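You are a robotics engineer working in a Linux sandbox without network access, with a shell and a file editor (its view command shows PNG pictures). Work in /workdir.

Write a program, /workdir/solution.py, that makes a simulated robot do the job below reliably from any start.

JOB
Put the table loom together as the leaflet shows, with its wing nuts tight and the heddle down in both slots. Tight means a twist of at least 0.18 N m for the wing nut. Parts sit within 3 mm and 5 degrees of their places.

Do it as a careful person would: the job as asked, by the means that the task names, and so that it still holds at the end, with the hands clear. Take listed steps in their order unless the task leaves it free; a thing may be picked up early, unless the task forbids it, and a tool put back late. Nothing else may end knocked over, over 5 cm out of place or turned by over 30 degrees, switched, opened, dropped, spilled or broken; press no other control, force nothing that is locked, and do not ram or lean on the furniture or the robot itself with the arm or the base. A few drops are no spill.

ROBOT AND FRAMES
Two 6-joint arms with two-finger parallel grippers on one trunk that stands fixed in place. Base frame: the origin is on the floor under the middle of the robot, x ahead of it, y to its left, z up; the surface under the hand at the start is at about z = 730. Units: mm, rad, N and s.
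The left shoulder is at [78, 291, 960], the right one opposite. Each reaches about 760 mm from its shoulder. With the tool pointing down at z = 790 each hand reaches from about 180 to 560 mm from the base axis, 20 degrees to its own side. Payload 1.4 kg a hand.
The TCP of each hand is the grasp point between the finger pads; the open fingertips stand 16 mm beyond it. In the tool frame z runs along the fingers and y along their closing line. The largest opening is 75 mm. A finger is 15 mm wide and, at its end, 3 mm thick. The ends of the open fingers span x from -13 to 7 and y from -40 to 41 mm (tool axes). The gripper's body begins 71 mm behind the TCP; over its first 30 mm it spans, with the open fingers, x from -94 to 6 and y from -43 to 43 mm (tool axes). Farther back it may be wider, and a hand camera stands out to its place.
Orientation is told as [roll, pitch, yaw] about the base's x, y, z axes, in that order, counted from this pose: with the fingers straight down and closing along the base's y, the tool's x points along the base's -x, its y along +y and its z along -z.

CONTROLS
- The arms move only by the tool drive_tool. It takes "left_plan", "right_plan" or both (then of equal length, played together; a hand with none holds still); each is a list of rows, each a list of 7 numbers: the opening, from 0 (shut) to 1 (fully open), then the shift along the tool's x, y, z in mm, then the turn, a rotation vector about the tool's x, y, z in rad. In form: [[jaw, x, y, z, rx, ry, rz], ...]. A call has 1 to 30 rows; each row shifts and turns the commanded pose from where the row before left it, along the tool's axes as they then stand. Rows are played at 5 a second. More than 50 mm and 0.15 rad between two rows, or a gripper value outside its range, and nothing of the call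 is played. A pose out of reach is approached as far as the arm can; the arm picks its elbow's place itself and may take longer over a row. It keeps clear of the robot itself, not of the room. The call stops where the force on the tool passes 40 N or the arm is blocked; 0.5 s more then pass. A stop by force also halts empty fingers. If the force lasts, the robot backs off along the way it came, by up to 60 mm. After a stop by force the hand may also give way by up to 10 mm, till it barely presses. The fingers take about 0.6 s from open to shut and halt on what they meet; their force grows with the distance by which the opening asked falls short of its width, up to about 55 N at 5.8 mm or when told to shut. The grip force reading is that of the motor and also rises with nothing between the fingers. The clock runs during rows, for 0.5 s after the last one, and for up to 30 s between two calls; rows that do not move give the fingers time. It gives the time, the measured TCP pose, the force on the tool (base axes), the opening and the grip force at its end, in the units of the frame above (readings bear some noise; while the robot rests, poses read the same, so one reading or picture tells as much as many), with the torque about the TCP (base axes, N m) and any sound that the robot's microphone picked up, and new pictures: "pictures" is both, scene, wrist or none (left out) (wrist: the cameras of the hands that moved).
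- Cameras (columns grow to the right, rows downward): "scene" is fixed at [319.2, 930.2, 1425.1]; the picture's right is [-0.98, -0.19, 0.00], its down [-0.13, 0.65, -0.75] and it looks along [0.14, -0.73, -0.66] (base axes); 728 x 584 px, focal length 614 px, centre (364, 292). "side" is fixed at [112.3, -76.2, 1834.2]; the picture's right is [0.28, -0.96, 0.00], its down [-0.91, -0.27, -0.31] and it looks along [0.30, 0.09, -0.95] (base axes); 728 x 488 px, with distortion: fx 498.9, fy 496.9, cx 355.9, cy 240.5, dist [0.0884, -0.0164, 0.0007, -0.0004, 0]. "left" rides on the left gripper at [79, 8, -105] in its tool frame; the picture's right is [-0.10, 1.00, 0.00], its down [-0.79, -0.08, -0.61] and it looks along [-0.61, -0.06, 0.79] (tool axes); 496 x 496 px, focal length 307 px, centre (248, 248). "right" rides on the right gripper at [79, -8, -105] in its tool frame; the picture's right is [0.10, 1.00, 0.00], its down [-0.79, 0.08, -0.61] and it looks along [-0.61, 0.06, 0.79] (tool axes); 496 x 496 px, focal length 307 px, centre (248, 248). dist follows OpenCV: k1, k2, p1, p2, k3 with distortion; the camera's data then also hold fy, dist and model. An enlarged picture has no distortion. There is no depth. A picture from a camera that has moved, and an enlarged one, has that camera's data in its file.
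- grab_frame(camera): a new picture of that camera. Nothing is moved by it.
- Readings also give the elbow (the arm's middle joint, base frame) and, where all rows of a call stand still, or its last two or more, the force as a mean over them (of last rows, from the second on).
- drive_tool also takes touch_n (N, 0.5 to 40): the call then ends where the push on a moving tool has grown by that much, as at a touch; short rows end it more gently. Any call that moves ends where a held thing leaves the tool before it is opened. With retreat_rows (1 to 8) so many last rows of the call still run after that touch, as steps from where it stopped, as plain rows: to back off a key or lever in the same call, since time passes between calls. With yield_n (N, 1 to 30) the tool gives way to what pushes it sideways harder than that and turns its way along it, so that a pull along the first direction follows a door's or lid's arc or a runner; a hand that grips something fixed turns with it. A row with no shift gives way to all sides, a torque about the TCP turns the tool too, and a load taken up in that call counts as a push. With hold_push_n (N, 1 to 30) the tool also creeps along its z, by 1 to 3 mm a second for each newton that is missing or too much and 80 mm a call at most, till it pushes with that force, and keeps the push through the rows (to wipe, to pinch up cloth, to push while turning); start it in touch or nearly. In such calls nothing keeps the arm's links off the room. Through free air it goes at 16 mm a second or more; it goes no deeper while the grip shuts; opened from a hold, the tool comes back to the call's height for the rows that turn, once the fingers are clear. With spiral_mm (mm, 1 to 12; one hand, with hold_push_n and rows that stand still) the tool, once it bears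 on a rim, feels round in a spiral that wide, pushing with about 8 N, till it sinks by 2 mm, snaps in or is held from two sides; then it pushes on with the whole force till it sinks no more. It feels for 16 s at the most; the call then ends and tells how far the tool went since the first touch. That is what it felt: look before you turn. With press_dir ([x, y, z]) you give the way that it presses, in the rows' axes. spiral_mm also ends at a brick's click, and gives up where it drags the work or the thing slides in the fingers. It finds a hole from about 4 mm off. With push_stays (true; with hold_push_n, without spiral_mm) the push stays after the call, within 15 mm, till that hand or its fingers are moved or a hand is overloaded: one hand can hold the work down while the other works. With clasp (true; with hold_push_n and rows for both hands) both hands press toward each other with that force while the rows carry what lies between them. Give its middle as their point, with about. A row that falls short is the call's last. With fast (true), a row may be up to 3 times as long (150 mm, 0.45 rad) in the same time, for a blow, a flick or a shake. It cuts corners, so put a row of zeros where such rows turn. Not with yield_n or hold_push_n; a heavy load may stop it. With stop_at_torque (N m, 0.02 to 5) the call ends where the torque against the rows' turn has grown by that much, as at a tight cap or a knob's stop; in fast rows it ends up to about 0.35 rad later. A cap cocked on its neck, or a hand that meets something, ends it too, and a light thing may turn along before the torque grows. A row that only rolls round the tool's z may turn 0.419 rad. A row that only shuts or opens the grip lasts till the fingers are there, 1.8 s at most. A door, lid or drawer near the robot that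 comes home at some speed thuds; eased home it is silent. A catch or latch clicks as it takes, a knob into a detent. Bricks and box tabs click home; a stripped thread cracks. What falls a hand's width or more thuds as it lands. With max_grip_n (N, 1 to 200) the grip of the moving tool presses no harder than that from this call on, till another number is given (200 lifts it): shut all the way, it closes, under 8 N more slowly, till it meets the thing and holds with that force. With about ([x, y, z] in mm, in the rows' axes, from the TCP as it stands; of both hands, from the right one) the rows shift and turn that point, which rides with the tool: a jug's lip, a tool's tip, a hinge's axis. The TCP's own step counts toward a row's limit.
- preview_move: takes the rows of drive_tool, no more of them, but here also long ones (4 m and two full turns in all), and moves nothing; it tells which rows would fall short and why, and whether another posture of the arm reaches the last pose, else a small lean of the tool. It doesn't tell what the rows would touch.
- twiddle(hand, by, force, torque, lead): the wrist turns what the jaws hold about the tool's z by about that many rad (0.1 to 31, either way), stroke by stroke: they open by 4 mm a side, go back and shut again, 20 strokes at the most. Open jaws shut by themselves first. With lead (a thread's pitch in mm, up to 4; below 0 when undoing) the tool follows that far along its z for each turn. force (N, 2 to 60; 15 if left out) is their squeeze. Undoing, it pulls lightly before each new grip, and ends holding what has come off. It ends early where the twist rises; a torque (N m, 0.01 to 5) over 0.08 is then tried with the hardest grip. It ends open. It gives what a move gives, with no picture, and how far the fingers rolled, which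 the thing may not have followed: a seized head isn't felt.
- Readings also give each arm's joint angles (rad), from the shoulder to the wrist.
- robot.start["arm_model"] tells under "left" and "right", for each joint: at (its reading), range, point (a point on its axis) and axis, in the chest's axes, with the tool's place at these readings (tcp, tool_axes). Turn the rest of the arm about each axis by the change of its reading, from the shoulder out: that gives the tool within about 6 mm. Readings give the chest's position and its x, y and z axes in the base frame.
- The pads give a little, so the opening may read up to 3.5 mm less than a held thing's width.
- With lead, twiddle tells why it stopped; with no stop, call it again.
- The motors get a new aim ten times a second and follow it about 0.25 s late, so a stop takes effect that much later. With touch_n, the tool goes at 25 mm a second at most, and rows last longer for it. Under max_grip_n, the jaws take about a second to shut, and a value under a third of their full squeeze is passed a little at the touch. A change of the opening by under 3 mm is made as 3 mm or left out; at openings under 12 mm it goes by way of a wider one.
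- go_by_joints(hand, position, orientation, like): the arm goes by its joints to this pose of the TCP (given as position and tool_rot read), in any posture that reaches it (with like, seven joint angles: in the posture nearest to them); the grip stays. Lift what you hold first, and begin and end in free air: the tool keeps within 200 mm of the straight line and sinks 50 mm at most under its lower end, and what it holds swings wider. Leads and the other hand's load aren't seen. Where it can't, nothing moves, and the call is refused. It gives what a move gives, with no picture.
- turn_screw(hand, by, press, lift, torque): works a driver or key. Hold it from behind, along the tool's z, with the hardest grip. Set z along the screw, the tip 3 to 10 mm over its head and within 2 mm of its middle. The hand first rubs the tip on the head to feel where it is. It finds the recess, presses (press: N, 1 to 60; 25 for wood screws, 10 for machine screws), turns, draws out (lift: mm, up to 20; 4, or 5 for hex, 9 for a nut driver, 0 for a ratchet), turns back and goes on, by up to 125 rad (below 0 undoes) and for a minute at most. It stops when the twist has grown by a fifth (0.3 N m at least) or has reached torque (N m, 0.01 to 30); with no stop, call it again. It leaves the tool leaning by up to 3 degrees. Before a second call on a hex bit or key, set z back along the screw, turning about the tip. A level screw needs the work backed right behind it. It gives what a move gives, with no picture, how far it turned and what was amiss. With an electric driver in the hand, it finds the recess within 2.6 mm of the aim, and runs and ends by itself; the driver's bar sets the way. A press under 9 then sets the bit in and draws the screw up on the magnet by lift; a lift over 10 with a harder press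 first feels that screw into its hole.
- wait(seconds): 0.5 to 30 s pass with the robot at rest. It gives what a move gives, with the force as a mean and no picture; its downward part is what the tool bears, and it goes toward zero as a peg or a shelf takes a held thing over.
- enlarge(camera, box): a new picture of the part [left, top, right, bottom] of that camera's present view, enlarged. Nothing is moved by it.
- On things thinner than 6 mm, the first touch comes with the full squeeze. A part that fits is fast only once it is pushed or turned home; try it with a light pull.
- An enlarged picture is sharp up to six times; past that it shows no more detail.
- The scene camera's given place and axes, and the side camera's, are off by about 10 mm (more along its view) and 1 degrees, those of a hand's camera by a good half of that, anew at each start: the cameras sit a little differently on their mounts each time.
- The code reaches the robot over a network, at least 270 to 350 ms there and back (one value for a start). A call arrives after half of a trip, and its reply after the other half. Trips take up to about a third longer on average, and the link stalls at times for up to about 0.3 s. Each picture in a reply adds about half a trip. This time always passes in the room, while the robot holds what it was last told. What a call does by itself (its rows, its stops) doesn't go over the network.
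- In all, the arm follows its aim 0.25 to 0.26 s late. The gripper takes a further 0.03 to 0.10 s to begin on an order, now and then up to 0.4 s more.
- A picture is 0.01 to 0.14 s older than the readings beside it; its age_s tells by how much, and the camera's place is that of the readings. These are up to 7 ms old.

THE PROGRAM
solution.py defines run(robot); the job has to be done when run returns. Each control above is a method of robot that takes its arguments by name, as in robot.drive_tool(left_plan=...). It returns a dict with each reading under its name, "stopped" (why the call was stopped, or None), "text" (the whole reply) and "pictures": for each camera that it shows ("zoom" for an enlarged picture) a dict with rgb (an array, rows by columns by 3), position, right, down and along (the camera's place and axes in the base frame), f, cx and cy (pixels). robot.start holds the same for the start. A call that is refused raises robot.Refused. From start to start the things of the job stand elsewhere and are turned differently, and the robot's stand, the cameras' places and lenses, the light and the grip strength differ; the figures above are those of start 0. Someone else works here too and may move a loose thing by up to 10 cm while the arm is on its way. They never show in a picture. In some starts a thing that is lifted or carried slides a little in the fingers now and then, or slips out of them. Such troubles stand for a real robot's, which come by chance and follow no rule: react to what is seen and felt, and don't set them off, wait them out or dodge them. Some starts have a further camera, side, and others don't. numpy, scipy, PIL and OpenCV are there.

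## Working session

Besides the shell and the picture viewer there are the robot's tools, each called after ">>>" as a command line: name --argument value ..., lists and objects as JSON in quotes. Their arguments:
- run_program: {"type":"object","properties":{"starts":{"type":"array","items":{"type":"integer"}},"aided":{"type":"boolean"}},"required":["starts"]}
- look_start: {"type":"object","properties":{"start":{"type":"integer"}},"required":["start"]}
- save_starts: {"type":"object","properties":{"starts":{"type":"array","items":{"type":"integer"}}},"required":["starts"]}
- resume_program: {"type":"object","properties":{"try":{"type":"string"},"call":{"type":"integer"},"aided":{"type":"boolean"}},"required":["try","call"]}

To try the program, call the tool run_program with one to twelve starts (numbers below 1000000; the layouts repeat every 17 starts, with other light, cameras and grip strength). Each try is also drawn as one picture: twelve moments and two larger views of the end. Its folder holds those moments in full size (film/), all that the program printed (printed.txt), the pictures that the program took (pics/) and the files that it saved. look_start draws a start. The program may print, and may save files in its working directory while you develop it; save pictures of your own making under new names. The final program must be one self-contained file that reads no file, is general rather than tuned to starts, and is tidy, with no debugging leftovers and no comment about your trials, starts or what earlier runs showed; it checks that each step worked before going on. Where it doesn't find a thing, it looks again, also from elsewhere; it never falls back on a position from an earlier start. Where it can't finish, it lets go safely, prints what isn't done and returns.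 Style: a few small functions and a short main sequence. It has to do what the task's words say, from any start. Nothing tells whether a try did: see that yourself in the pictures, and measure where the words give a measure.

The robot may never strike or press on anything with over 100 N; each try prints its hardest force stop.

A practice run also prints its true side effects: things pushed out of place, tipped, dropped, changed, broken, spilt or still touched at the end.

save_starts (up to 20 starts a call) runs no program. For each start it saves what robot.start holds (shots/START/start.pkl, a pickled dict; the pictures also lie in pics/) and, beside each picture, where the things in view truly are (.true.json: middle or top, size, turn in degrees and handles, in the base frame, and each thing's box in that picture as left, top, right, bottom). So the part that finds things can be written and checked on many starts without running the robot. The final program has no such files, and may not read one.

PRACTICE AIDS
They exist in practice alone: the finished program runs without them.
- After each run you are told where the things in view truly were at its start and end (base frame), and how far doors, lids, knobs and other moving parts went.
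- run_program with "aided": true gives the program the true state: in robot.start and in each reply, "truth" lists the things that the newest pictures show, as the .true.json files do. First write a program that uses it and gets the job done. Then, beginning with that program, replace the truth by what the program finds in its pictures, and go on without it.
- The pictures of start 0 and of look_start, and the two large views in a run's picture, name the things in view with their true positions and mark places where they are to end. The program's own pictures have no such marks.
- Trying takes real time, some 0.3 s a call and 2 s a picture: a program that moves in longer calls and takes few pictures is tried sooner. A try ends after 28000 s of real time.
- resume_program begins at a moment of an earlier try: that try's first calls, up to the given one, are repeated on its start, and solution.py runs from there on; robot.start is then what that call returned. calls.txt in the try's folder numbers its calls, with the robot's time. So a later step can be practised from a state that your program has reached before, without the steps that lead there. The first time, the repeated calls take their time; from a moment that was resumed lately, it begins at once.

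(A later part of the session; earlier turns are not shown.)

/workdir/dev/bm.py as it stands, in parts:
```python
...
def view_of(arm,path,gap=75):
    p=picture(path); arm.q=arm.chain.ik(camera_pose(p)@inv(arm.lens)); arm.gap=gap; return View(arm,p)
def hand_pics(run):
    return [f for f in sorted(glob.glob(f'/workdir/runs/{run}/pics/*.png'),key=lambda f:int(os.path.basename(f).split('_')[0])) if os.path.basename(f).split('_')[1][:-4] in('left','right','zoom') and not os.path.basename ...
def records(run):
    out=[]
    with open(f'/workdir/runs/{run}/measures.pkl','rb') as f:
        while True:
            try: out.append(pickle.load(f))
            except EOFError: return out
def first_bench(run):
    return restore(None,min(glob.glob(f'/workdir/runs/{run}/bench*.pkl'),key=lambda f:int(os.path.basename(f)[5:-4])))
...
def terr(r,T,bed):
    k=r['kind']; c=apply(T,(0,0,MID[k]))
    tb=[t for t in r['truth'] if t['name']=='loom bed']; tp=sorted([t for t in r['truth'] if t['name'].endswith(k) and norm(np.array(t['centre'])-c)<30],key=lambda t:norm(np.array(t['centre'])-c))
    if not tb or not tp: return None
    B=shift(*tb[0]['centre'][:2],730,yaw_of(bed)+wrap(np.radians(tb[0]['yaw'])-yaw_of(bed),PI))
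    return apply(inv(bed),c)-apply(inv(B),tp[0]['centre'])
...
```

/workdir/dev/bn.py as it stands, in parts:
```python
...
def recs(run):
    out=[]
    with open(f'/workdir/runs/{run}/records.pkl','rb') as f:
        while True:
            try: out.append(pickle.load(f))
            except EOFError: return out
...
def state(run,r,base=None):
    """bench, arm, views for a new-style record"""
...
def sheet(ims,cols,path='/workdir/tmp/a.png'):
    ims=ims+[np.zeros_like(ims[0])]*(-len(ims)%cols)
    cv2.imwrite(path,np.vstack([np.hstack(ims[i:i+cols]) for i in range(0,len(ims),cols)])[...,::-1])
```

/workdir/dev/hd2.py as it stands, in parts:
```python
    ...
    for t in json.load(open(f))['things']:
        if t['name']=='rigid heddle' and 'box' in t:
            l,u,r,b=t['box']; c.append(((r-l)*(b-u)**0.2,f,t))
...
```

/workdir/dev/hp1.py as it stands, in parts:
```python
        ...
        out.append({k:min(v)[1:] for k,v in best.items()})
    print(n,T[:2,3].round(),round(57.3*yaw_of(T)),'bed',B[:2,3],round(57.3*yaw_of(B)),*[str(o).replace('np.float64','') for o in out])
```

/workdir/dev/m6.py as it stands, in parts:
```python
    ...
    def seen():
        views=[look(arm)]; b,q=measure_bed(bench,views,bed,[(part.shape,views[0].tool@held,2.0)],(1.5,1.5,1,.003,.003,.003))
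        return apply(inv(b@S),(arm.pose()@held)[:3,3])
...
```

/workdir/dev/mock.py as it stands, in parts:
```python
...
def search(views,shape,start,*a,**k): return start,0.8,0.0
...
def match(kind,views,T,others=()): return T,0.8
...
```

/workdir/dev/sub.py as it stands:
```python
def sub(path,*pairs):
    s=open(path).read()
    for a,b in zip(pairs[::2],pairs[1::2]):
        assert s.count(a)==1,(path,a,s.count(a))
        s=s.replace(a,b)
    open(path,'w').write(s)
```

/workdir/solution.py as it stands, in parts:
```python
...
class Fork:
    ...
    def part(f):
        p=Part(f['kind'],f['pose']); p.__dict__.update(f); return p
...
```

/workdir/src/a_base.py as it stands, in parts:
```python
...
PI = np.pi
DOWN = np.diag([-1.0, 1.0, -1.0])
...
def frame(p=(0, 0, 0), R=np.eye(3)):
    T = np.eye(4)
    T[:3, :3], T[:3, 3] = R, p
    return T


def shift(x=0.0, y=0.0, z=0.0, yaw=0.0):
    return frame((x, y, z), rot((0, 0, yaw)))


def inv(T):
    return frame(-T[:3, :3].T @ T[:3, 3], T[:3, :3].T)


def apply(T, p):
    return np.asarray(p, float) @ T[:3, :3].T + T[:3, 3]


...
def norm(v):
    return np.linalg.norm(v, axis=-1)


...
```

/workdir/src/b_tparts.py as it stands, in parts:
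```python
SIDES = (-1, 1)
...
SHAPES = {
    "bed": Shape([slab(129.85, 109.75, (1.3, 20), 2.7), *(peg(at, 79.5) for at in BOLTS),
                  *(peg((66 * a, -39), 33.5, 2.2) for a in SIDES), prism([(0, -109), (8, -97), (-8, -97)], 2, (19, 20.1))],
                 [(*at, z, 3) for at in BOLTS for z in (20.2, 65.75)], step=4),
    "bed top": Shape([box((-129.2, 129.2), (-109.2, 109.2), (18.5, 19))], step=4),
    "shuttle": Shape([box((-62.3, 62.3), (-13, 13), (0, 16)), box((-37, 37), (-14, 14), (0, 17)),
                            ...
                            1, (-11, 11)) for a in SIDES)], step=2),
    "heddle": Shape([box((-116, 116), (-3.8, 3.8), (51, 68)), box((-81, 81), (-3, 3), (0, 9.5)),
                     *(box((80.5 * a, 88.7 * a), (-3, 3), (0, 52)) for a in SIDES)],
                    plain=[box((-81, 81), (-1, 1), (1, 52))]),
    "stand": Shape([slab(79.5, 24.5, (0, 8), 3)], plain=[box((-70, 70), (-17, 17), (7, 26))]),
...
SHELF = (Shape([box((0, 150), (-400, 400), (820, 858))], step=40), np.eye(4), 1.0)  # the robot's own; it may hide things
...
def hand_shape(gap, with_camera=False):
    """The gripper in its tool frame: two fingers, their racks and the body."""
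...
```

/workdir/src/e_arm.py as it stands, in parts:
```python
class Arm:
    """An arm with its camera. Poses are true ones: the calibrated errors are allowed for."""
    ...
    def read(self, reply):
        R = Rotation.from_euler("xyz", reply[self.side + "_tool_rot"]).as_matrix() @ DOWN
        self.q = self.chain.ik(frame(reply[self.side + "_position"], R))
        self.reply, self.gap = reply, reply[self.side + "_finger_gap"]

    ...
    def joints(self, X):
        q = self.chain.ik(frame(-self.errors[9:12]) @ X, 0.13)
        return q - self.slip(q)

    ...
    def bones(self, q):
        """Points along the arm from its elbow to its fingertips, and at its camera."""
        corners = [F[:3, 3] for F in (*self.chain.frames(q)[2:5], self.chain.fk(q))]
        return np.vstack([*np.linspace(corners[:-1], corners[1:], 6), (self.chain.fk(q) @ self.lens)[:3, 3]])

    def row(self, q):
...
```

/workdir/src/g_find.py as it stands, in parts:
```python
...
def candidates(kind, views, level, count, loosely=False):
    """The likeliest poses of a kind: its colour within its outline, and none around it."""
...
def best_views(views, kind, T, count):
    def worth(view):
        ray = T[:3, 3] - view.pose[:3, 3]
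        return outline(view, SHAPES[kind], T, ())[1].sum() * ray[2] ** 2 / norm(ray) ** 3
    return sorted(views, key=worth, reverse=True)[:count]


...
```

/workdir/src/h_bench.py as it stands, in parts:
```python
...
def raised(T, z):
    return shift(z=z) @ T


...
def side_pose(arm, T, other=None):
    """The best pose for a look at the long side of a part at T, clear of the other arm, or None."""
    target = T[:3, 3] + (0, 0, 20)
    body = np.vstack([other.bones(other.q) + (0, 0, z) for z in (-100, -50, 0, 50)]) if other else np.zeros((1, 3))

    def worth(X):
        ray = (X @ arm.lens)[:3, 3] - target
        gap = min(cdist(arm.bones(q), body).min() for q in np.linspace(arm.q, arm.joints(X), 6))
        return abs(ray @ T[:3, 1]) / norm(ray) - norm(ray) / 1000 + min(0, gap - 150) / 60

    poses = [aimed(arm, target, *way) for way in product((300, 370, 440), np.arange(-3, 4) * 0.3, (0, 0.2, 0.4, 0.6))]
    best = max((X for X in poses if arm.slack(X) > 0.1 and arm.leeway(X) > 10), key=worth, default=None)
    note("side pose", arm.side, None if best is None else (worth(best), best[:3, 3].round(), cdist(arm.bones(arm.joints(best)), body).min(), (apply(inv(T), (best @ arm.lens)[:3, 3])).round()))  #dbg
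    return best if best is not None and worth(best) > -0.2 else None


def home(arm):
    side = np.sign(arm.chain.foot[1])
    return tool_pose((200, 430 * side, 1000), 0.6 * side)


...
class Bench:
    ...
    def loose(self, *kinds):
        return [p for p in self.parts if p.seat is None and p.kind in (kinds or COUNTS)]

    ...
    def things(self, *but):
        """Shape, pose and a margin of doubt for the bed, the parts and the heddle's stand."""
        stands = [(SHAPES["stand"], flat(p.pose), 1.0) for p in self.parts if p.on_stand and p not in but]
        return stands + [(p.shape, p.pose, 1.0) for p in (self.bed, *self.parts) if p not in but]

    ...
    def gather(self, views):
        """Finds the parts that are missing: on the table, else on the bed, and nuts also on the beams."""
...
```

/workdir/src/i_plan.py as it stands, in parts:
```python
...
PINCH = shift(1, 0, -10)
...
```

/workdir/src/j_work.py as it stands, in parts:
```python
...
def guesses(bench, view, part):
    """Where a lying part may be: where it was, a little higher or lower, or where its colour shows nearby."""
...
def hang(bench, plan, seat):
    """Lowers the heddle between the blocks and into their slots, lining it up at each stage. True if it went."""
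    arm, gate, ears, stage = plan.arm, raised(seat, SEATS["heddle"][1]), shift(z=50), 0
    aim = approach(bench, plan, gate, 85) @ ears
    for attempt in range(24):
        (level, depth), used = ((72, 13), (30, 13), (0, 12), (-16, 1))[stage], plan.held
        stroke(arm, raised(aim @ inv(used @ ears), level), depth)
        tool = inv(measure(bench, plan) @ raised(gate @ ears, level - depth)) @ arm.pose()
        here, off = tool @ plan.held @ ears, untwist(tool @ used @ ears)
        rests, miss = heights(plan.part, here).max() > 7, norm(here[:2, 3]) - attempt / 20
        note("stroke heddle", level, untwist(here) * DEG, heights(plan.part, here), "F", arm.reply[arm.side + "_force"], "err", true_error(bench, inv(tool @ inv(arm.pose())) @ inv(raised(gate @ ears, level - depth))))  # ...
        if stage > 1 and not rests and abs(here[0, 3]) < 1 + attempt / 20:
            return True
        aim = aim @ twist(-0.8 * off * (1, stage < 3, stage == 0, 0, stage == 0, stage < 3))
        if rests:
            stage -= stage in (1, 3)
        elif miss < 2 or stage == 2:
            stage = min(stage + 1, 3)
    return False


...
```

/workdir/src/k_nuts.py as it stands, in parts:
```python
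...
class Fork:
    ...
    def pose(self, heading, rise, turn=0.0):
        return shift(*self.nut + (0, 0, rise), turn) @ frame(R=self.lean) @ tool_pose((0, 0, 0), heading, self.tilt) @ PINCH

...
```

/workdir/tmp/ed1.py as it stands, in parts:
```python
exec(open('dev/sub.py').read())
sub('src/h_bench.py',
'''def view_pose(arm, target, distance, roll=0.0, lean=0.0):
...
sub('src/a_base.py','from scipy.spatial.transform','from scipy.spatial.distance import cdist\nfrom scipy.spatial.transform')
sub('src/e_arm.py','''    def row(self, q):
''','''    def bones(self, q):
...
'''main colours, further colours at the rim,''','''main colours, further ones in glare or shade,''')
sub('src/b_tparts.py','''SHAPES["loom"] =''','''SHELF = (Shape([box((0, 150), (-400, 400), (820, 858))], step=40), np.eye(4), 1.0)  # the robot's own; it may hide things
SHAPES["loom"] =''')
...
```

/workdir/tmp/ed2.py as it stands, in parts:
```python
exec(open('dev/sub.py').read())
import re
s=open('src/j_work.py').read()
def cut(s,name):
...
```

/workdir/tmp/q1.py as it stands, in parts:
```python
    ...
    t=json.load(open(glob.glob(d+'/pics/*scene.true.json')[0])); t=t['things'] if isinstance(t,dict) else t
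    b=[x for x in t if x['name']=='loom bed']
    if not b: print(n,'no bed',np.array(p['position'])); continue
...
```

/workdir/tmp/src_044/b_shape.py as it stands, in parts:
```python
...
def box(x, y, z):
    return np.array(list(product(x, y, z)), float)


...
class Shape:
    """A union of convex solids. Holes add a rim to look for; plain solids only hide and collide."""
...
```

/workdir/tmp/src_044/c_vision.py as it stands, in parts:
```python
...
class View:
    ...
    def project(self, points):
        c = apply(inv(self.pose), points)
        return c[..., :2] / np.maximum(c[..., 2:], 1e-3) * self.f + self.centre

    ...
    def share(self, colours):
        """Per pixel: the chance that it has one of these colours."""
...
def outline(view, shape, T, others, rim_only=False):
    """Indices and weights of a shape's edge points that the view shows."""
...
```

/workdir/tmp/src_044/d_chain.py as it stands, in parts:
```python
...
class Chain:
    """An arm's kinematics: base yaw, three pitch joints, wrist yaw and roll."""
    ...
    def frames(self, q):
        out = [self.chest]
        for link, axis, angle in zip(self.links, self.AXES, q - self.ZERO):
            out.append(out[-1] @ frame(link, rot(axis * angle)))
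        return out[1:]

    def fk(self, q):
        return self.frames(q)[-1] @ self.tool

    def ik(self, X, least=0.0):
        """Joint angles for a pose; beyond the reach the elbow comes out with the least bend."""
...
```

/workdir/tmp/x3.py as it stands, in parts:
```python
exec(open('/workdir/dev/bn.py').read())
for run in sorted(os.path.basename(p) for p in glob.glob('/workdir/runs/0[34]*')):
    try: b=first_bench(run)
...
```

View /workdir/tmp/a.png

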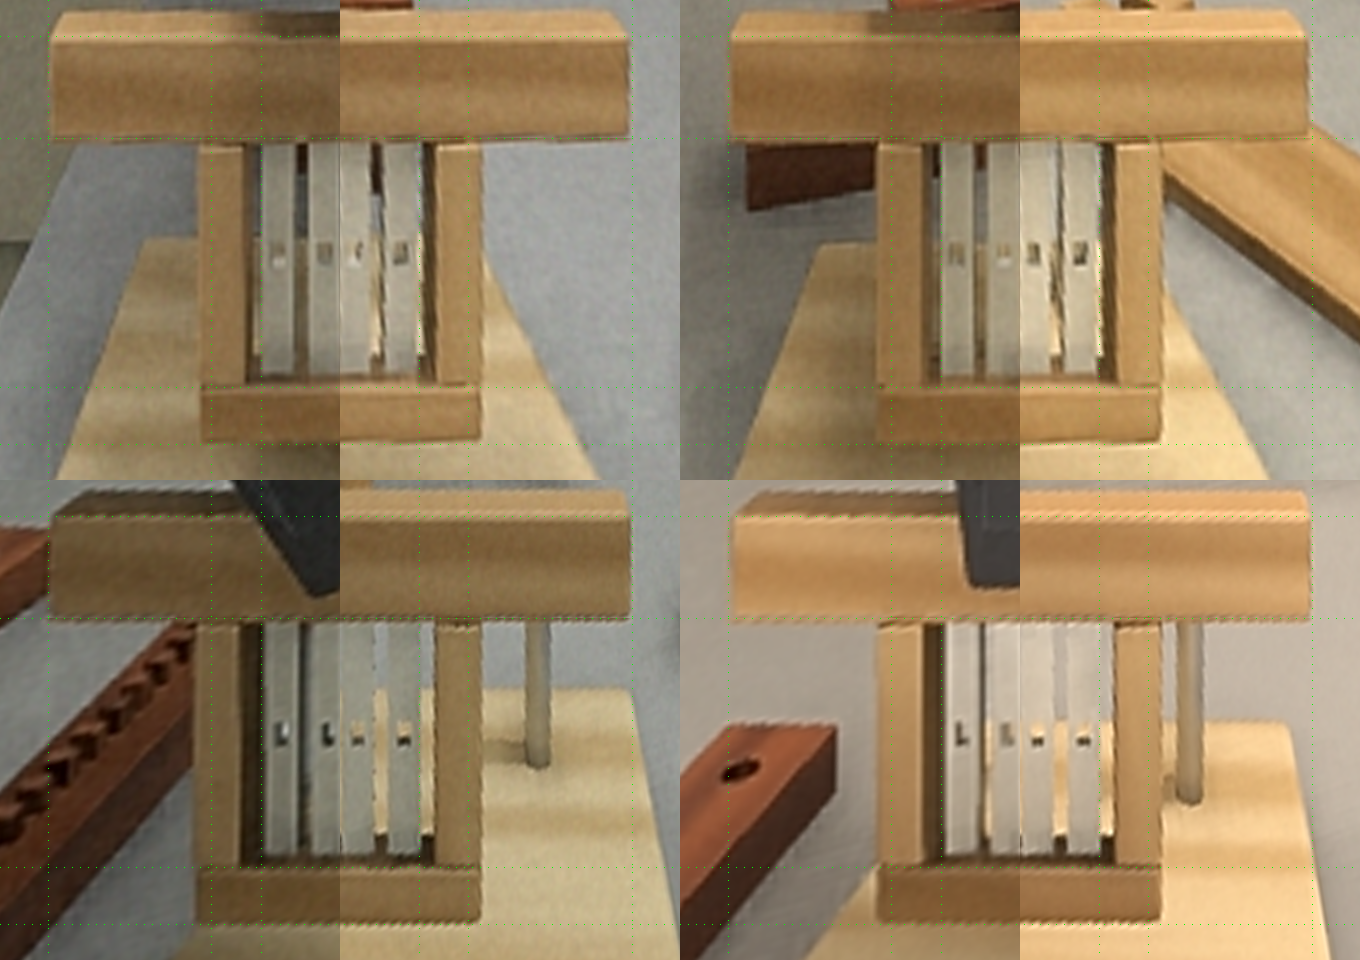

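```bash
cd /workdir; python - <<'EOF'
exec(open('dev/sub.py').read())
sub('src/b_tparts.py','''Shape([box((-116, 116), (-3.8, 3.8), (51, 68)), box((-81, 81), (-3, 3), (0, 9.5)),
                     *(box((80.5 * a, 88.7 * a), (-3, 3), (0, 52)) for a in SIDES)],
                    plain=[box((-81, 81), (-1, 1), (1, 52))]),''','''Shape([box((-115.7, 115.7), (-3.8, 3.8), (51.3, 68)), box((-84, 84), (-3.8, 3.8), (0.7, 10)),
                     *(box((83.1 * a, 90.8 * a), (-3.8, 3.8), (0.7, 52)) for a in SIDES)],
                    plain=[box((-84, 84), (-1, 1), (1, 52))]),''')
EOF
cat > dev/hd7.py <<'EOF'
exec(open('/workdir/dev/bn.py').read())
for s in (1768,1769,1771,1773,1776,1779,1783,1784):
    run=f'045_start{s}'; A=recs(run); R=[r for r in A if r['tag']=='side']; out=[]
    for r in R[:7]:
        b,arm,(v,)=state(run,r); tool=r['tool']; loom=r['loom']; shape=SHAPES['heddle']; hand=hand_shape(round(r['gap']),True)
        pivot = frame((tool @ inv(PINCH))[:3, 3], (tool @ r['held'])[:3, :3])
        T,q,_=search([v], shape, tool @ r['held'], (8, 0.1, 4, 0.001, 0.06, 0.001), (18, 0, 8, 0, 0.14, 0), pivot, [(hand, tool, 2.0), (b.loom, loom, 0.0)])
        e=terr(r,T,loom); out.append(f"{q:.2f} "+(str(e.round(1)) if e is not None else ''))
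    print(s,*out)
    for r in [r for r in A if r['tag']=='inspect' and r['kind']=='heddle']:
        b,arm,(v,)=state(run,r); part=b.loose('heddle')[0]; others=b.things(part); shape=SHAPES['heddle on stand']
        T,q,_=max([search([v], shape, X, (5, 5, 4, 0.001, 0.001, 0.25), (9, 7, 0, 0, 0, 4 / shape.radius), None, others) for X in (r['pose'], match('heddle', [v], r['pose'], others)[0])],key=lambda r:r[2])
        print('    inspect',round(r['quality'],2),round(q,2),(inv(r['result'])@T)[:3,3])
EOF
python dev/hd7.py; grep -A12 -E "^#(6[6-9]|7[0-9]) drive" runs/045_start1768/replies.txt | grep -E "^#|left_joint an|left_pos" | head -30;  grep -A14 -E "^#(6[0-9]|7[0-5]) drive" runs/045_start1779/replies.txt | grep -E "^#|joint an|_pos|_force" | grep -v gripper| head -50
```

```text
1768 0.77 [-0.1  1.3 -0.5] 0.88 [-0.1  1.1 -1. ] 0.87 [ 0.2  1.  -1. ] 0.84 [ 0.7  0.8 -1.3] 0.88 [ 0.6  0.5 -0.9] 0.88 [ 0.1  1.2 -1.4] 0.89 [ 0.8  0.6 -0.4]
    inspect 0.74 0.74 [-0.01 -0.   -0.  ]
    inspect 0.65 0.65 [0.01 0.01 0.09]
1769 0.71 [-0.5  0.5 -1.2] 0.73 [ 0.   0.7 -0.6] 0.73 [-0.4  0.6 -1. ] 0.77 [-0.   0.7 -1.1] 0.76 [ 0.3  0.8 -0.8] 0.77 [ 0.1  0.3 -1.2] 0.75 [-0.2  0.4 -0.3]
    inspect 0.66 0.69 [ 0.01 -0.04 -0.12]
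    inspect 0.64 0.69 [-1.57 -0.07 -0.07]
1771 0.77 [ 0.3  0.4 -0.9] 0.84 [-0.   0.  -0.6] 0.83 [ 0.1  0.2 -0.5] 0.81 [ 0.2  0.  -0.9] 0.86 [-0.4  0.6 -1.6] 0.82 [ 0.2  0.5 -0.9] 0.85 [ 0.3  0.5 -1.2]
    inspect 0.8 0.8 [ 0.   -0.   -0.01]
    inspect 0.71 0.72 [ 0.18 -0.01  0.03]
1773 0.75 [ 0.7 -0.3 -0.5] 0.78 [ 0.1  0.4 -0.5] 0.77 [-0.2  0.8 -0.8] 0.81 [ 0.4  0.7 -1.1] 0.83 [ 0.   0.4 -0.8] 0.84 [ 0.6 -0.2 -0.8] 0.84 [ 0.7  0.5 -1.3]
    inspect 0.65 0.67 [-2.62  0.15 -0.8 ]
    inspect 0.66 0.69 [ 0.22  0.24 -0.47]
    inspect 0.67 0.71 [ 0.35  0.21 -0.39]
1776 0.73 [-0.1 -0.2 -0.7] 0.71 [ 0.7 -0.4 -0.8] 0.76 [-0.1 -0.2 -0.5] 0.74 [0.1 0.1 0. ] 0.73 [ 0.4 -0.2 -0.4] 0.68 [ 0.6  0.7 -1. ] 0.70 [ 0.7 -0.2 -0.2]
    inspect 0.67 0.7 [-0.04  0.03  0.09]
    inspect 0.57 0.58 [ 4.01 -0.09 -0.04]
1779 0.75 [ 0.7 -0.2 -1.1] 0.81 [ 1.  -0.6 -1. ] 0.83 [ 0.5 -0.2 -1.1] 0.81 [ 0.7  0.1 -0.6] 0.82 [ 0.7 -0.1 -0.8] 0.83 [ 0.8 -0.2 -0.8] 0.81 [ 0.9 -0.2 -0.9]
    inspect 0.68 0.72 [ 2.17  0.16 -0.65]
    inspect 0.62 0.66 [ 0.81  0.18 -0.26]
    inspect 0.6 0.65 [-0.27  0.03  0.04]
1783 0.73 [-0.2 -0.1 -1. ] 0.74 [-0.5  0.2 -0.9] 0.78 [-0.6 -0.1 -0.9] 0.77 [ 0.3  0.2 -0.4] 0.79 [ 0.   0.4 -1.1] 0.80 [-0.6  0.2 -0.6] 0.80 [-0.4  0.9 -0.8]
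    inspect 0.75 0.75 [-0.53  0.   -0.19]
    inspect 0.71 0.71 [-1.75 -0.02 -0.47]
1784 0.71 [ 0.3  0.1 -0.2] 0.72 [-0.1 -0.  -1. ] 0.70 [-0.2  0.1 -0.9] 0.71 [-0.2  0.1 -1.1] 0.77 [ 0.7  0.1 -0.8] 0.74 [ 0.4  0.3 -0.3]
    inspect 0.7 0.73 [-1.99  0.03 -0.83]
    inspect 0.59 0.59 [0.08 0.   0.05]
#68 drive_tool [('left_plan', 18)]
left_position: [430.8, 273.7, 905.9]
left_joint angles: [-0.014, 0.456, 0.0, 1.55, 1.201, 1.127, -1.623]
#71 drive_tool [('left_plan', 15)]
left_position: [432.2, 273.8, 864.9]
left_joint angles: [-0.016, 0.506, 0.0, 1.642, 1.059, 1.127, -1.618]
#74 drive_tool [('left_plan', 14)]
left_position: [431.2, 274.0, 844.2]
left_joint angles: [-0.016, 0.534, 0.0, 1.686, 0.993, 1.127, -1.627]
#77 drive_tool [('left_plan', 18)]
left_position: [431.4, 274.2, 844.9]
left_joint angles: [-0.016, 0.527, 0.0, 1.695, 0.983, 1.127, -1.62]
#60 drive_tool [('left_plan', 4), ('max_grip_n', 200)]
left_position: [662.6, 87.5, 805.0]
left_force: [0.2, 0.6, 1.1]
left_joint angles: [0.38, 1.11, 0.0, 0.995, 0.379, 1.473, -1.332]
right_position: [197.8, -427.5, 1000.0]
right_force: [0.4, -0.2, -0.9]
#61 drive_tool [('left_plan', 8)]
left_position: [649.8, 89.8, 819.1]
left_force: [1.4, 0.0, -3.2]
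left_joint angles: [0.384, 1.077, 0.0, 0.969, 0.501, 1.473, -1.326]
right_position: [197.8, -427.4, 1000.0]
right_force: [0.3, -0.6, 0.0]
#62 drive_tool [('left_plan', 3), ('max_grip_n', 200)]
left_position: [649.8, 89.7, 819.2]
left_force: [0.7, 0.4, -3.9]
left_joint angles: [0.384, 1.077, 0.0, 0.967, 0.501, 1.473, -1.326]
right_position: [197.8, -427.4, 1000.0]
right_force: [1.3, 0.1, -0.3]
#63 drive_tool [('left_plan', 15)]
left_position: [458.0, 41.6, 923.3]
left_force: [5.5, -3.2, 0.3]
left_joint angles: [0.571, 0.855, 0.0, 0.813, 1.363, 1.332, -1.063]
right_position: [197.8, -427.4, 1000.0]
right_force: [0.1, 0.4, 0.2]
#64 drive_tool [('right_plan', 30)]
left_position: [457.7, 41.4, 923.6]
left_force: [5.7, -3.0, 0.2]
left_joint angles: [0.572, 0.853, 0.0, 0.815, 1.363, 1.332, -1.063]
right_position: [336.2, -182.4, 994.6]
right_force: [-4.2, -2.8, -2.2]
#65 drive_tool [('right_plan', 15)]
left_position: [457.5, 41.4, 923.7]
left_force: [5.2, -2.9, 0.7]
left_joint angles: [0.572, 0.853, 0.0, 0.815, 1.363, 1.332, -1.063]
right_position: [274.2, -13.4, 1000.4]
right_force: [0.5, -3.5, -1.2]
#68 drive_tool [('left_plan', 14)]
left_position: [457.5, 42.0, 906.9]
left_force: [3.8, -2.5, 0.5]
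left_joint angles: [0.569, 0.824, 0.0, 0.937, 1.262, 1.325, -1.07]
right_position: [274.2, -13.0, 1000.6]
right_force: [-0.2, -3.1, -1.4]
#71 drive_tool [('left_plan', 15)]
left_position: [457.5, 40.7, 869.9]
left_force: [-0.7, -0.2, 0.8]
left_joint angles: [0.569, 0.826, 0.0, 1.079, 1.112, 1.319, -1.059]
right_position: [274.6, -12.6, 1000.7]
right_force: [-1.4, -2.1, -1.2]
#74 drive_tool [('left_plan', 14)]
left_position: [457.4, 40.9, 869.3]
```

```bash
cd /workdir; cat > dev/hd8.py <<'EOF'
exec(open('/workdir/dev/bn.py').read())
import re
for s in (1768,1779,1769,1771,1773,1776,1783,1784):
    run=f'045_start{s}'; b=first_bench(run); L,Rr=b.arms; best=None
    for blk in open(f'/workdir/runs/{run}/replies.txt').read().split('#')[1:]:
        q=[np.array(eval(re.search(a+r'_joint angles: (.*)',blk).group(1)))[Chain.JOINTS] for a in('left','right')]
        def rd(a,side):
            R=Rotation.from_euler('xyz',eval(re.search(side+r'_tool_rot: (.*)',blk).group(1))).as_matrix()@DOWN
            return a.chain.ik(frame(eval(re.search(side+r'_position: (.*)',blk).group(1)),R))
        q=[rd(L,'left'),rd(Rr,'right')]
        c=[apply(a.chain.fk(x),Arm.GUARD[:,:3]) for a,x in zip(b.arms,q)]
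        D=cdist(*c)-Arm.GUARD[:,3]-Arm.GUARD[:,3:]; i=np.unravel_index(D.argmin(),D.shape)
        B=cdist(L.bones(q[0]),Rr.bones(q[1])); j=np.unravel_index(B.argmin(),B.shape)
        # right hand balls against left bones
        E=cdist(L.bones(q[0]),c[1])-Arm.GUARD[:,3]; k=np.unravel_index(E.argmin(),E.shape)
        if best is None or D.min()<best[0]: best=(round(D.min()),[int(x)%7 for x in i],round(B.min()),[int(x) for x in j],round(E.min()),[int(x) for x in k],blk.split()[0])
    print(s,best)
print(L.chain.links,L.chain.tool[:3,3])
EOF
python dev/hd8.py
```

```text
1768 (25, [2, 2], 160, [17, 17], 105, [8, 9], '62')
1779 (77, [5, 2], 166, [6, 5], 78, [9, 9], '144')
1769 (67, [5, 2], 182, [11, 17], 113, [2, 9], '64')
1771 (13, [2, 2], 151, [17, 17], 92, [8, 9], '64')
1773 (30, [2, 2], 158, [17, 17], 110, [8, 9], '66')
1776 (61, [6, 2], 165, [8, 17], 93, [12, 9], '67')
1783 (60, [5, 2], 180, [9, 2], 108, [2, 9], '64')
1784 (66, [5, 2], 175, [11, 17], 113, [5, 9], '64')
[array([ 60. , 300. , -40.9]), array([20.06, -0.  , 40.9 ]), array([  0.  ,  -0.  , 263.95]), array([-59.99,   0.  , 244.97]), array([-0.  ,  0.  , 74.01]), array([0., 0., 0.])] [ 44.06  -0.04 166.28]
```

```bash
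cd /workdir; awk '/^#74 /,/^#80 /' runs/045_start1768/replies.txt | grep -v chest | cut -c1-250; grep -E "^ *(71|74|77|80)\b" runs/045_start1768/calls.txt | cut -c1-1500; grep -E "stroke|HUNG|pressed|lifted" runs/045_start1768/notes.txt | tail -8 | cut -c1-150
```

```text
#74 drive_tool [('left_plan', 14)]
clock: 210.5
left_position: [431.2, 274.0, 844.2]
left_tool_rot: [-0.053, -0.446, -1.583]
left_force: [-0.2, 0.8, 1.0]
left_wrist_torque: [0.01, 0.04, 0.0]
left_finger_gap: 7.0
left_gripper_force: 55.2
left_joint angles: [-0.016, 0.534, 0.0, 1.686, 0.993, 1.127, -1.627]
left_elbow: [213.9, 301.8, 1186.8]
right_position: [314.4, 163.7, 965.6]
right_tool_rot: [-0.033, -0.581, 0.457]
right_force: [-0.9, -4.2, -0.7]
right_wrist_torque: [0.02, 0.0, 0.04]
right_finger_gap: 75.0
right_gripper_force: 0.1
right_joint angles: [1.143, 0.801, 0.0, 0.803, 1.087, 1.953, 0.606]
right_elbow: [146.9, -109.0, 1143.9]
left joints allow a turn about the tool's z of: [0.349, 0.0]
#77 drive_tool [('left_plan', 18)]
clock: 216.7
left_position: [431.4, 274.2, 844.9]
left_tool_rot: [-0.045, -0.445, -1.58]
left_force: [0.4, -0.3, 1.1]
left_wrist_torque: [0.05, 0.04, -0.06]
left_finger_gap: 7.0
left_gripper_force: 55.0
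left_joint angles: [-0.016, 0.527, 0.0, 1.695, 0.983, 1.127, -1.62]
left_elbow: [212.9, 301.8, 1187.9]
right_position: [314.2, 163.8, 965.8]
right_tool_rot: [-0.033, -0.581, 0.457]
right_force: [-1.4, -4.0, -1.4]
right_wrist_torque: [-0.01, 0.01, 0.05]
right_finger_gap: 75.0
right_gripper_force: 0.1
right_joint angles: [1.143, 0.801, 0.0, 0.803, 1.087, 1.953, 0.607]
right_elbow: [146.9, -109.0, 1143.9]
left joints allow a turn about the tool's z of: [0.349, 0.0]
#80 drive_tool [('left_plan', 18)]
71 205.1 s drive_tool
74 210.5 s drive_tool
77 216.7 s drive_tool
80 222.9 s drive_tool
stroke heddle 0 [-0.59 -0.48 16.33 -0.21  0.07  0.17] [16.46 16.21] F [0.4, -0.6, 1.2] err [ 2.3  0.8 -0.7  1. ]
stroke heddle 0 [-0.54  0.35 16.74  0.16  0.1   0.04] [16.93 16.56] F [-0.2, 0.1, 0.6] err [ 2.4  0.7 -1.3  0. ]
stroke heddle 0 [-0.4  -0.1  16.65 -0.1   0.07 -0.02] [16.78 16.53] F [0.4, 0.5, 1.4] err [ 2.5  1.2 -1.3  0. ]
stroke heddle 0 [ 0.08 -0.18 15.96  0.24  0.16 -0.11] [16.24 15.67] F [-0.1, -0.1, 1.4] err [ 2.9  1.2 -1.   0. ]
stroke heddle 0 [ 0.41 -0.05 16.98 -0.14  0.17  0.04] [17.27 16.69] F [0.7, -0.8, 1.7] err [ 2.2  1.1 -1.   0. ]
HUNG False
pressed [ 0.28  0.31 50.09 -0.06  0.16  0.  ] err [ 2.4  0.6 -0.9  0. ]
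lifted [ 1.61 -1.21 85.34 -1.09 -0.03  0.22] err [ 2.5  0.5 -0.7  1. ]
```

```bash
cd /workdir; python - <<'EOF'
exec(open('dev/sub.py').read())
sub('src/e_arm.py','''        """Points along the arm from its elbow to its fingertips, and at its camera."""
        corners = [F[:3, 3] for F in (*self.chain.frames(q)[2:5], self.chain.fk(q))]
        return np.vstack([*np.linspace(corners[:-1], corners[1:], 6), (self.chain.fk(q) @ self.lens)[:3, 3]])
''','''        """Points along the forearm and about the hand."""
        corners = [F[:3, 3] for F in self.chain.frames(q)[2:5]]
        return np.vstack([*np.linspace(corners[:-1], corners[1:], 6), apply(self.chain.fk(q), self.GUARD[:, :3])])
''')
sub('src/h_bench.py','''norm(ray) / 1000 + min(0, gap - 150) / 60''','''norm(ray) / 1500 + min(0, gap - 165) / 60''',
'''product((300, 370, 440), np.arange(-3, 4) * 0.3, (0, 0.2, 0.4, 0.6))''','''product(range(300, 550, 60), np.arange(-4, 5) / 4, (0, 0.2, 0.4, 0.6))''',
'''worth(best) > -0.2''','''worth(best) > -0.15''')
EOF
cat > dev/hd9.py <<'EOF'
exec(open('/workdir/dev/bn.py').read())
def note(*a): print('   ',str(a[1:]).replace('np.float64','').replace('array',''))
for run in sorted(glob.glob('/workdir/runs/045_*'))+sorted(glob.glob('/workdir/runs/044_*')):
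    run=os.path.basename(run); A=recs(run); seen=set()
    for r in A:
        if r['tag']=='measure' and r['kind'] in (('heddle',) if run<'045' and int(run[-4:])%2 else ('heddle','beam','rail') if run<'045' else ('heddle',)) and (r['kind'],r['side']) not in seen:
            seen.add((r['kind'],r['side'])); b,arm,V=state(run,r); w=[a for a in b.arms if a is not arm][0]; w.q=w.joints(home(w))
            print(run,r['kind'],arm.side,end=''); t=time.time(); side_pose(w,raised(r['target'],44 if r['kind']=='heddle' else 30),arm)
print(time.time()-t)
EOF
python dev/hd9.py
```

```text
045_start1768 heddle left    ('right', ((0.29286081667627367), ([ 258.,   66., 1028.]), (171.2076533491694), ([ 241., -240.,  265.])))
045_start1769 heddle left    ('right', ((0.48351461728553025), ([ 235., -170., 1063.]), (193.89761811837218), ([ -56., -385.,  300.])))
045_start1771 heddle left    ('right', ((0.2607453242038742), ([ 176.,  -48., 1065.]), (214.5073539141456), ([ 272., -279.,  300.])))
045_start1773 heddle left    ('right', ((0.4393864322612585), ([ 221.,  -91., 1062.]), (229.16394473999483), ([ 138., -364.,  300.])))
045_start1776 heddle left    ('right', ((0.24499836704266553), ([ 172., -138., 1063.]), (189.11230635635923), ([ 280., -271.,  300.])))
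045_start1779 heddle left    ('right', ((0.3601267957527755), ([ 207., -106., 1063.]), (201.8757971375655), ([ 164., -353.,  300.])))
045_start1783 heddle left    ('right', ((0.3402869440685427), ([ 164.,  -58., 1063.]), (192.77489204832304), ([ 227., -317.,  300.])))
045_start1784 heddle left    ('right', ((0.4783906592967033), ([ 294., -194., 1063.]), (191.25261245727316), ([ -71., -383.,  300.])))
044_start1751 heddle left    ('right', ((0.2602489177611244), ([ 254.,   68., 1028.]), (163.6390751317258), ([ 246., -236.,  265.])))
044_start1752 rail left    ('right', ((0.24038759783055896), ([ 165.,  -94., 1088.]), (202.8393021790146), ([ 295., -324.,  335.])))
044_start1752 beam left    ('right', ((0.5291936653072735), ([ 287.,  -50., 1036.]), (174.22326495125262), ([ -27., -340.,  265.])))
044_start1752 heddle left    ('right', ((0.48691626166569835), ([ 231., -173., 1063.]), (197.70783446228), ([ -43., -387.,  300.])))
044_start1754 rail left    ('right', ((0.5298428128409005), ([ 377.,   -9., 1018.]), (173.44543859240494), ([  24., -340.,  265.])))
044_start1754 beam left    ('right', ((0.16315766883210275), ([ 115.,  -70., 1071.]), (213.5449566514644), ([ 313., -232.,  300.])))
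044_start1754 heddle left    ('right', ((0.253235217303996), ([ 176.,  -47., 1063.]), (211.23822022909366), ([ 276., -275.,  300.])))
044_start1756 rail left    ('right', ((0.5305343015537184), ([ 453., -110., 1017.]), (177.98914646367015), ([ -19., -340.,  265.])))
044_start1756 beam left    ('right', ((0.4062960385619748), ([ 149., -121., 1071.]), (212.85837832183032), ([ 174., -348.,  300.])))
044_start1756 beam right    ('left', ((0.4523071936332401), ([ 299.,   71., 1071.]), (198.70046730046016), ([120., 370., 300.])))
044_start1756 heddle left    ('right', ((0.43799130108685347), ([ 220.,  -90., 1063.]), (231.90109442155423), ([ 139., -364.,  300.])))
044_start1760 rail left    ('right', ((0.4852156305804591), ([ 433.,    1., 1018.]), (162.65730667939266), ([ -46., -338.,  265.])))
044_start1760 beam left    ('right', ((0.42871698049790385), ([ 143.,  -68., 1071.]), (204.74622630581166), ([ 151., -359.,  300.])))
044_start1762 rail left    ('right', ((0.5318146797320542), ([ 440., -135., 1018.]), (168.50247843331312), ([   0., -341.,  265.])))
044_start1762 beam left    ('right', ((0.33306913147202144), ([ 130., -137., 1071.]), (204.76539732234244), ([ 204., -332.,  300.])))
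044_start1762 beam right    ('left', ((0.49899210526040155), ([ 332.,   42., 1036.]), (169.35016737780964), ([ 96., 327., 265.])))
044_start1762 heddle left    ('right', ((0.4095378355555736), ([ 203., -108., 1063.]), (203.57876369691363), ([ 166., -352.,  300.])))
044_start1762 heddle right    ('left', ((0.43815822814496475), ([ 208.,   89., 1063.]), (204.39121507832456), ([139., 364., 300.])))
044_start1764 rail left    ('right', ((0.5196909670487713), ([ 421.,   -7., 1018.]), (164.78859546341144), ([ -49., -337.,  265.])))
044_start1764 beam left    ('right', ((0.3133897694294706), ([ 162.,  -55., 1071.]), (193.83527702540223), ([ 244., -304.,  300.])))
044_start1765 heddle left    ('right', ((0.409373279745719), ([ 218.,  -75., 1063.]), (221.5853685737072), ([ 171., -350.,  300.])))
044_start1766 rail left    ('right', ((0.34605006719052556), ([ 228., -228., 1055.]), (166.04589367279266), ([-223., -320.,  300.])))
044_start1766 beam left    ('right', ((0.26320213306972573), ([ 101.,  -90., 1073.]), (205.24194906870125), ([ 271., -280.,  300.])))
0.07317090034484863
```

```bash
cd /workdir; sed -i 's/if arm.slack(X) > 0.1 and arm.leeway(X) > 10)/if arm.slack(X) > 0.1 and arm.leeway(X) > 10 and X[0, 3] > 150)/' src/h_bench.py; python dev/hd9.py | awk '{print $1,$2,substr($5,3,5)}' | sort -k3 | head -5; cat > tmp/q2.py <<'EOF'
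exec(open('/workdir/dev/bn.py').read())
for run in sorted(glob.glob('/workdir/runs/0[34]*')):
    if not os.path.exists(run+'/records.pkl'): continue
    out=[]
    try: A=recs(os.path.basename(run))
    except Exception: continue
    for r in A:
        t={x['name']:x for x in r['truth']}
        if 'rigid heddle' in t and 'loom bed' in t and 790<t['rigid heddle']['centre'][2]<799 and norm(np.subtract(t['rigid heddle']['centre'],t['loom bed']['centre'])[:2])<20:
            B=shift(*t['loom bed']['centre'],np.radians(t['loom bed']['yaw'])); out.append(f"{apply(inv(B),t['rigid heddle']['centre'])[0]:.1f}/{t['rigid heddle']['centre'][2]:.0f}")
    if out: print(run[-13:],*out[:14])
EOF
python tmp/q2.py
```

```text
0.06082963943481445  
044_start1754 beam 0.008
044_start1766 beam 0.105
044_start1752 rail 0.240
045_start1776 heddle 0.244
s/036_start16 1.0/794 1.0/794 2.0/794 2.0/794 -2.0/794 -2.0/794 -2.0/794 -2.0/794 -2.0/794 -2.0/794 0.0/794 0.0/794 -1.0/794 -1.0/794
s/038_start16 -1.0/794 -1.0/794
040_start1716 -2.0/797 -2.0/797 -1.0/794 -1.0/794
041_start1715 0.0/797 0.0/797
044_start1751 2.0/795 2.0/795 2.0/794 2.0/794 0.9/797 0.9/797 0.7/794 0.7/794 0.7/794 0.7/794 0.0/794 0.0/794
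044_start1752 2.2/794 2.2/794 3.2/794 3.2/794 1.0/794 1.0/794 3.2/794 3.2/794 1.0/794 1.0/794 1.9/794 1.9/794 1.9/795 1.9/795
044_start1754 -1.0/795 -1.0/795 -1.1/795 -1.1/795 -1.1/795 -1.1/795 -1.1/794 -1.1/794 -2.1/795 -2.1/795 -2.3/794 -2.3/794 -2.3/794 -2.3/794
044_start1756 -1.0/796 -1.0/796 -1.0/794 -1.0/794
044_start1762 -0.0/796 -0.0/796 -0.0/795 -0.0/795 0.1/794 0.1/794
044_start1765 -3.0/798 -3.0/798
045_start1769 -0.4/794 -0.4/794 -0.4/794 -0.4/794
045_start1773 -1.0/796 -1.0/796 -1.0/796 -1.0/796
045_start1783 -2.0/795 -2.0/795 -2.0/795 -2.0/795 0.0/795 0.0/795 0.0/795 0.0/795 -1.0/796 -1.0/796 -1.0/796 -1.0/796
```

```bash
cd /workdir; python - <<'EOF'
exec(open('dev/sub.py').read())
sub('src/j_work.py','norm(here[:2, 3]) - attempt / 20','norm(here[:2, 3] * (1.4, 1)) - attempt / 20','abs(here[0, 3]) < 1 + attempt / 20','abs(here[0, 3]) < 1.2 + attempt / 20')
EOF
cat > dev/f1.py <<'EOF'
exec(open('/workdir/dev/bn.py').read())
def note(*a):
    if a[0] in('found','spare'): print(a[0][0],a[1],a[2][:2],a[3],end='; ')
def record(*a,**k): pass
def show(*a,**k): pass
for run in sys.argv[1:]:
    b=first_bench(run); old=b.parts; b.parts=[]; P=hand_pics(run)[:12]
    V=[view_of(b.arms['right' in os.path.basename(p)],p) for p in P]; t=time.time(); b.gather(V); print('\n',run,len(old),len(b.parts),round(time.time()-t,1))
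run='044_start1766'
for r in [r for r in recs(run) if r['tag']=='inspect' and r['quality']<0.3]:
    b,arm,(v,)=state(run,r); part=min(b.parts,key=lambda p:norm((p.pose-r['pose'])[:3,3])); others=[*b.things(part),SHELF]; t=time.time()
    print(r['kind'],outline(v, part.shape, part.pose, others)[1].sum()/outline(v, part.shape, part.pose, ())[1].sum())
    for g in guesses(b,v,part):
        print('  ',(g-part.pose)[:3,3],[round(search([v], part.shape, X, (5,5,4,.001,.001,.25), (9, 7, 0, 0, 0, 4 / part.shape.radius), None, others)[1],2) for X in (g, match(part.kind, [v], g, others)[0])],round(time.time()-t,1))
EOF
python dev/f1.py 044_start1753 044_start1764
```

```text
f riser [437.  -1.] 0.6; f beam [357. 375.] 0.58; f riser [382. -48.] 0.58; f beam [347. 442.] 0.57; f heddle [534. 145.] 0.55; f riser [ 480. -216.] 0.53; f block [307. -26.] 0.53; f nut [219. -18.] 0.47; f riser [ 400. -242.] 0.46; f shuttle [550. -82.] 0.45; f block [ 388. -134.] 0.43; f nut [226. -78.] 0.43; s heddle [313. 487.] 0.4; f nut [ 197. -167.] 0.36; f nut [ 263. -283.] 0.36; f rail [428. 595.] 0.35; f rail [199. 176.] 0.28; s rail [430. 177.] 0.21; 
 044_start1753 16 16 13.7
f beam [563. 272.] 0.68; f beam [536. 336.] 0.65; f heddle [693.  70.] 0.63; f riser [ 495. -413.] 0.61; f shuttle [ 648. -221.] 0.61; f rail [620. 473.] 0.61; f riser [376.  72.] 0.57; f rail [524. 389.] 0.57; f riser [ 456. -364.] 0.56; f riser [ 798. -232.] 0.55; f block [ 494. -258.] 0.55; f block [ 509. -143.] 0.46; f nut [ 422. -296.] 0.45; f nut [375. -29.] 0.39; f nut [ 444. -161.] 0.36; f nut [447. -91.] 0.34; 
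 044_start1764 16 16 12.9
block 1.0
   [0. 0. 0.] [np.float64(0.25), np.float64(0.25)] 0.5
   [  0.   0. -10.] [np.float64(0.2), np.float64(0.14)] 0.9
   [ 0.  0. 10.] [np.float64(0.16), np.float64(0.14)] 1.4
   [16.08  6.    0.  ] [np.float64(0.09), np.float64(0.11)] 2.2
   [38.58 -1.5   0.  ] [np.float64(0.21), np.float64(0.23)] 2.6
   [ 13.58 -31.5    0.  ] [np.float64(0.12), np.float64(0.11)] 3.1
shuttle 1.0
   [0. 0. 0.] [np.float64(0.21), np.float64(0.21)] 0.5
   [  0.   0. -10.] [np.float64(0.2), np.float64(0.12)] 0.9
   [ 0.  0. 10.] [np.float64(0.19), np.float64(0.2)] 1.3
   [15.81 11.55  0.  ] [np.float64(0.65), np.float64(0.65)] 2.4
   [-4.19 -5.95  0.  ] [np.float64(0.11), np.float64(0.1)] 2.8
nut 1.0
   [0. 0. 0.] [np.float64(0.0), np.float64(0.0)] 0.6
   [  0.   0. -10.] [np.float64(0.01), np.float64(0.0)] 1.0
   [ 0.  0. 10.] [np.float64(0.0), np.float64(0.0)] 1.3
nut 1.0
   [0. 0. 0.] [np.float64(0.08), np.float64(0.14)] 0.5
   [  0.   0. -10.] [np.float64(0.08), np.float64(0.13)] 0.9
   [ 0.  0. 10.] [np.float64(0.07), np.float64(0.11)] 1.4
```

```bash
cd /workdir; cat > dev/f2.py <<'EOF'
exec(open('/workdir/dev/bn.py').read())
run='044_start1766'; ims=[]
for r in [r for r in recs(run) if r['tag']=='inspect' and r['quality']<0.3]:
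    b,arm,(v,)=state(run,r); part=min(b.parts,key=lambda p:norm((p.pose-r['pose'])[:3,3]))
    print(r['kind'],v.pose[:3,3],r['pose'][:3,3],[(T[:2,3].round(),round(float(s),2)) for T,s in candidates(part.kind,[v],730,4,True)])
    if r['kind']!='shuttle':
        img=v.rgb.copy()
        for u in v.project(SHELF[0].skin): cv2.circle(img,tuple(np.rint(u).astype(int)),2,(0,255,0),-1)
        ims+= [img,np.uint8(255*np.dstack([v.share('brass wood'),v.share('table'),v.share('black')]))]
run='044_start1753'; b=first_bench(run); P=hand_pics(run)[:12]; V=[view_of(b.arms['right' in os.path.basename(p)],p) for p in P]
for l in (0,1): print([(T[:2,3].round(),round(float(s),2)) for T,s in candidates('rail',V,730,6,l)])
T=shift(313,487,730,PI/2*0)
for v in best_views(V,'rail',T,1): ims+=[v.rgb,np.uint8(255*np.dstack([v.share('wood pale'),v.share('table'),v.share('black')]))]
sheet(ims,4)
EOF
python dev/f2.py; grep -m1 -o "rail\[[^;]*; rail\[[^;]*" runs/044_start1753/notes.txt
```

```text
block [164.83 -58.04 869.61] [233.92 -21.   729.18] []
shuttle [505.02 -85.6  843.15] [ 566.69 -179.05  726.71] [(array([ 578., -165.]), 0.29), (array([ 580., -122.]), 0.14), (array([ 598., -148.]), 0.13), (array([ 550., -172.]), 0.13)]
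nut [ 545.55 -174.37  859.94] [ 581.98 -292.94  729.98] [(array([ 550., -268.]), 0.28)]
nut [ 593.03 -315.01  954.66] [ 581.76 -292.39  729.98] []
[(array([518., 142.]), 0.37), (array([438., 598.]), 0.31), (array([545., 252.]), 0.21), (array([510., 228.]), 0.2), (array([565., 232.]), 0.19), (array([532.,  95.]), 0.19)]
[(array([440., 145.]), 0.43), (array([348.,  70.]), 0.42), (array([518., 140.]), 0.4), (array([390., 268.]), 0.35), (array([205., 130.]), 0.35), (array([435., 598.]), 0.33)]
rail[307, 497, 746] -87/0; rail[413, 588, 746] -63/0
```

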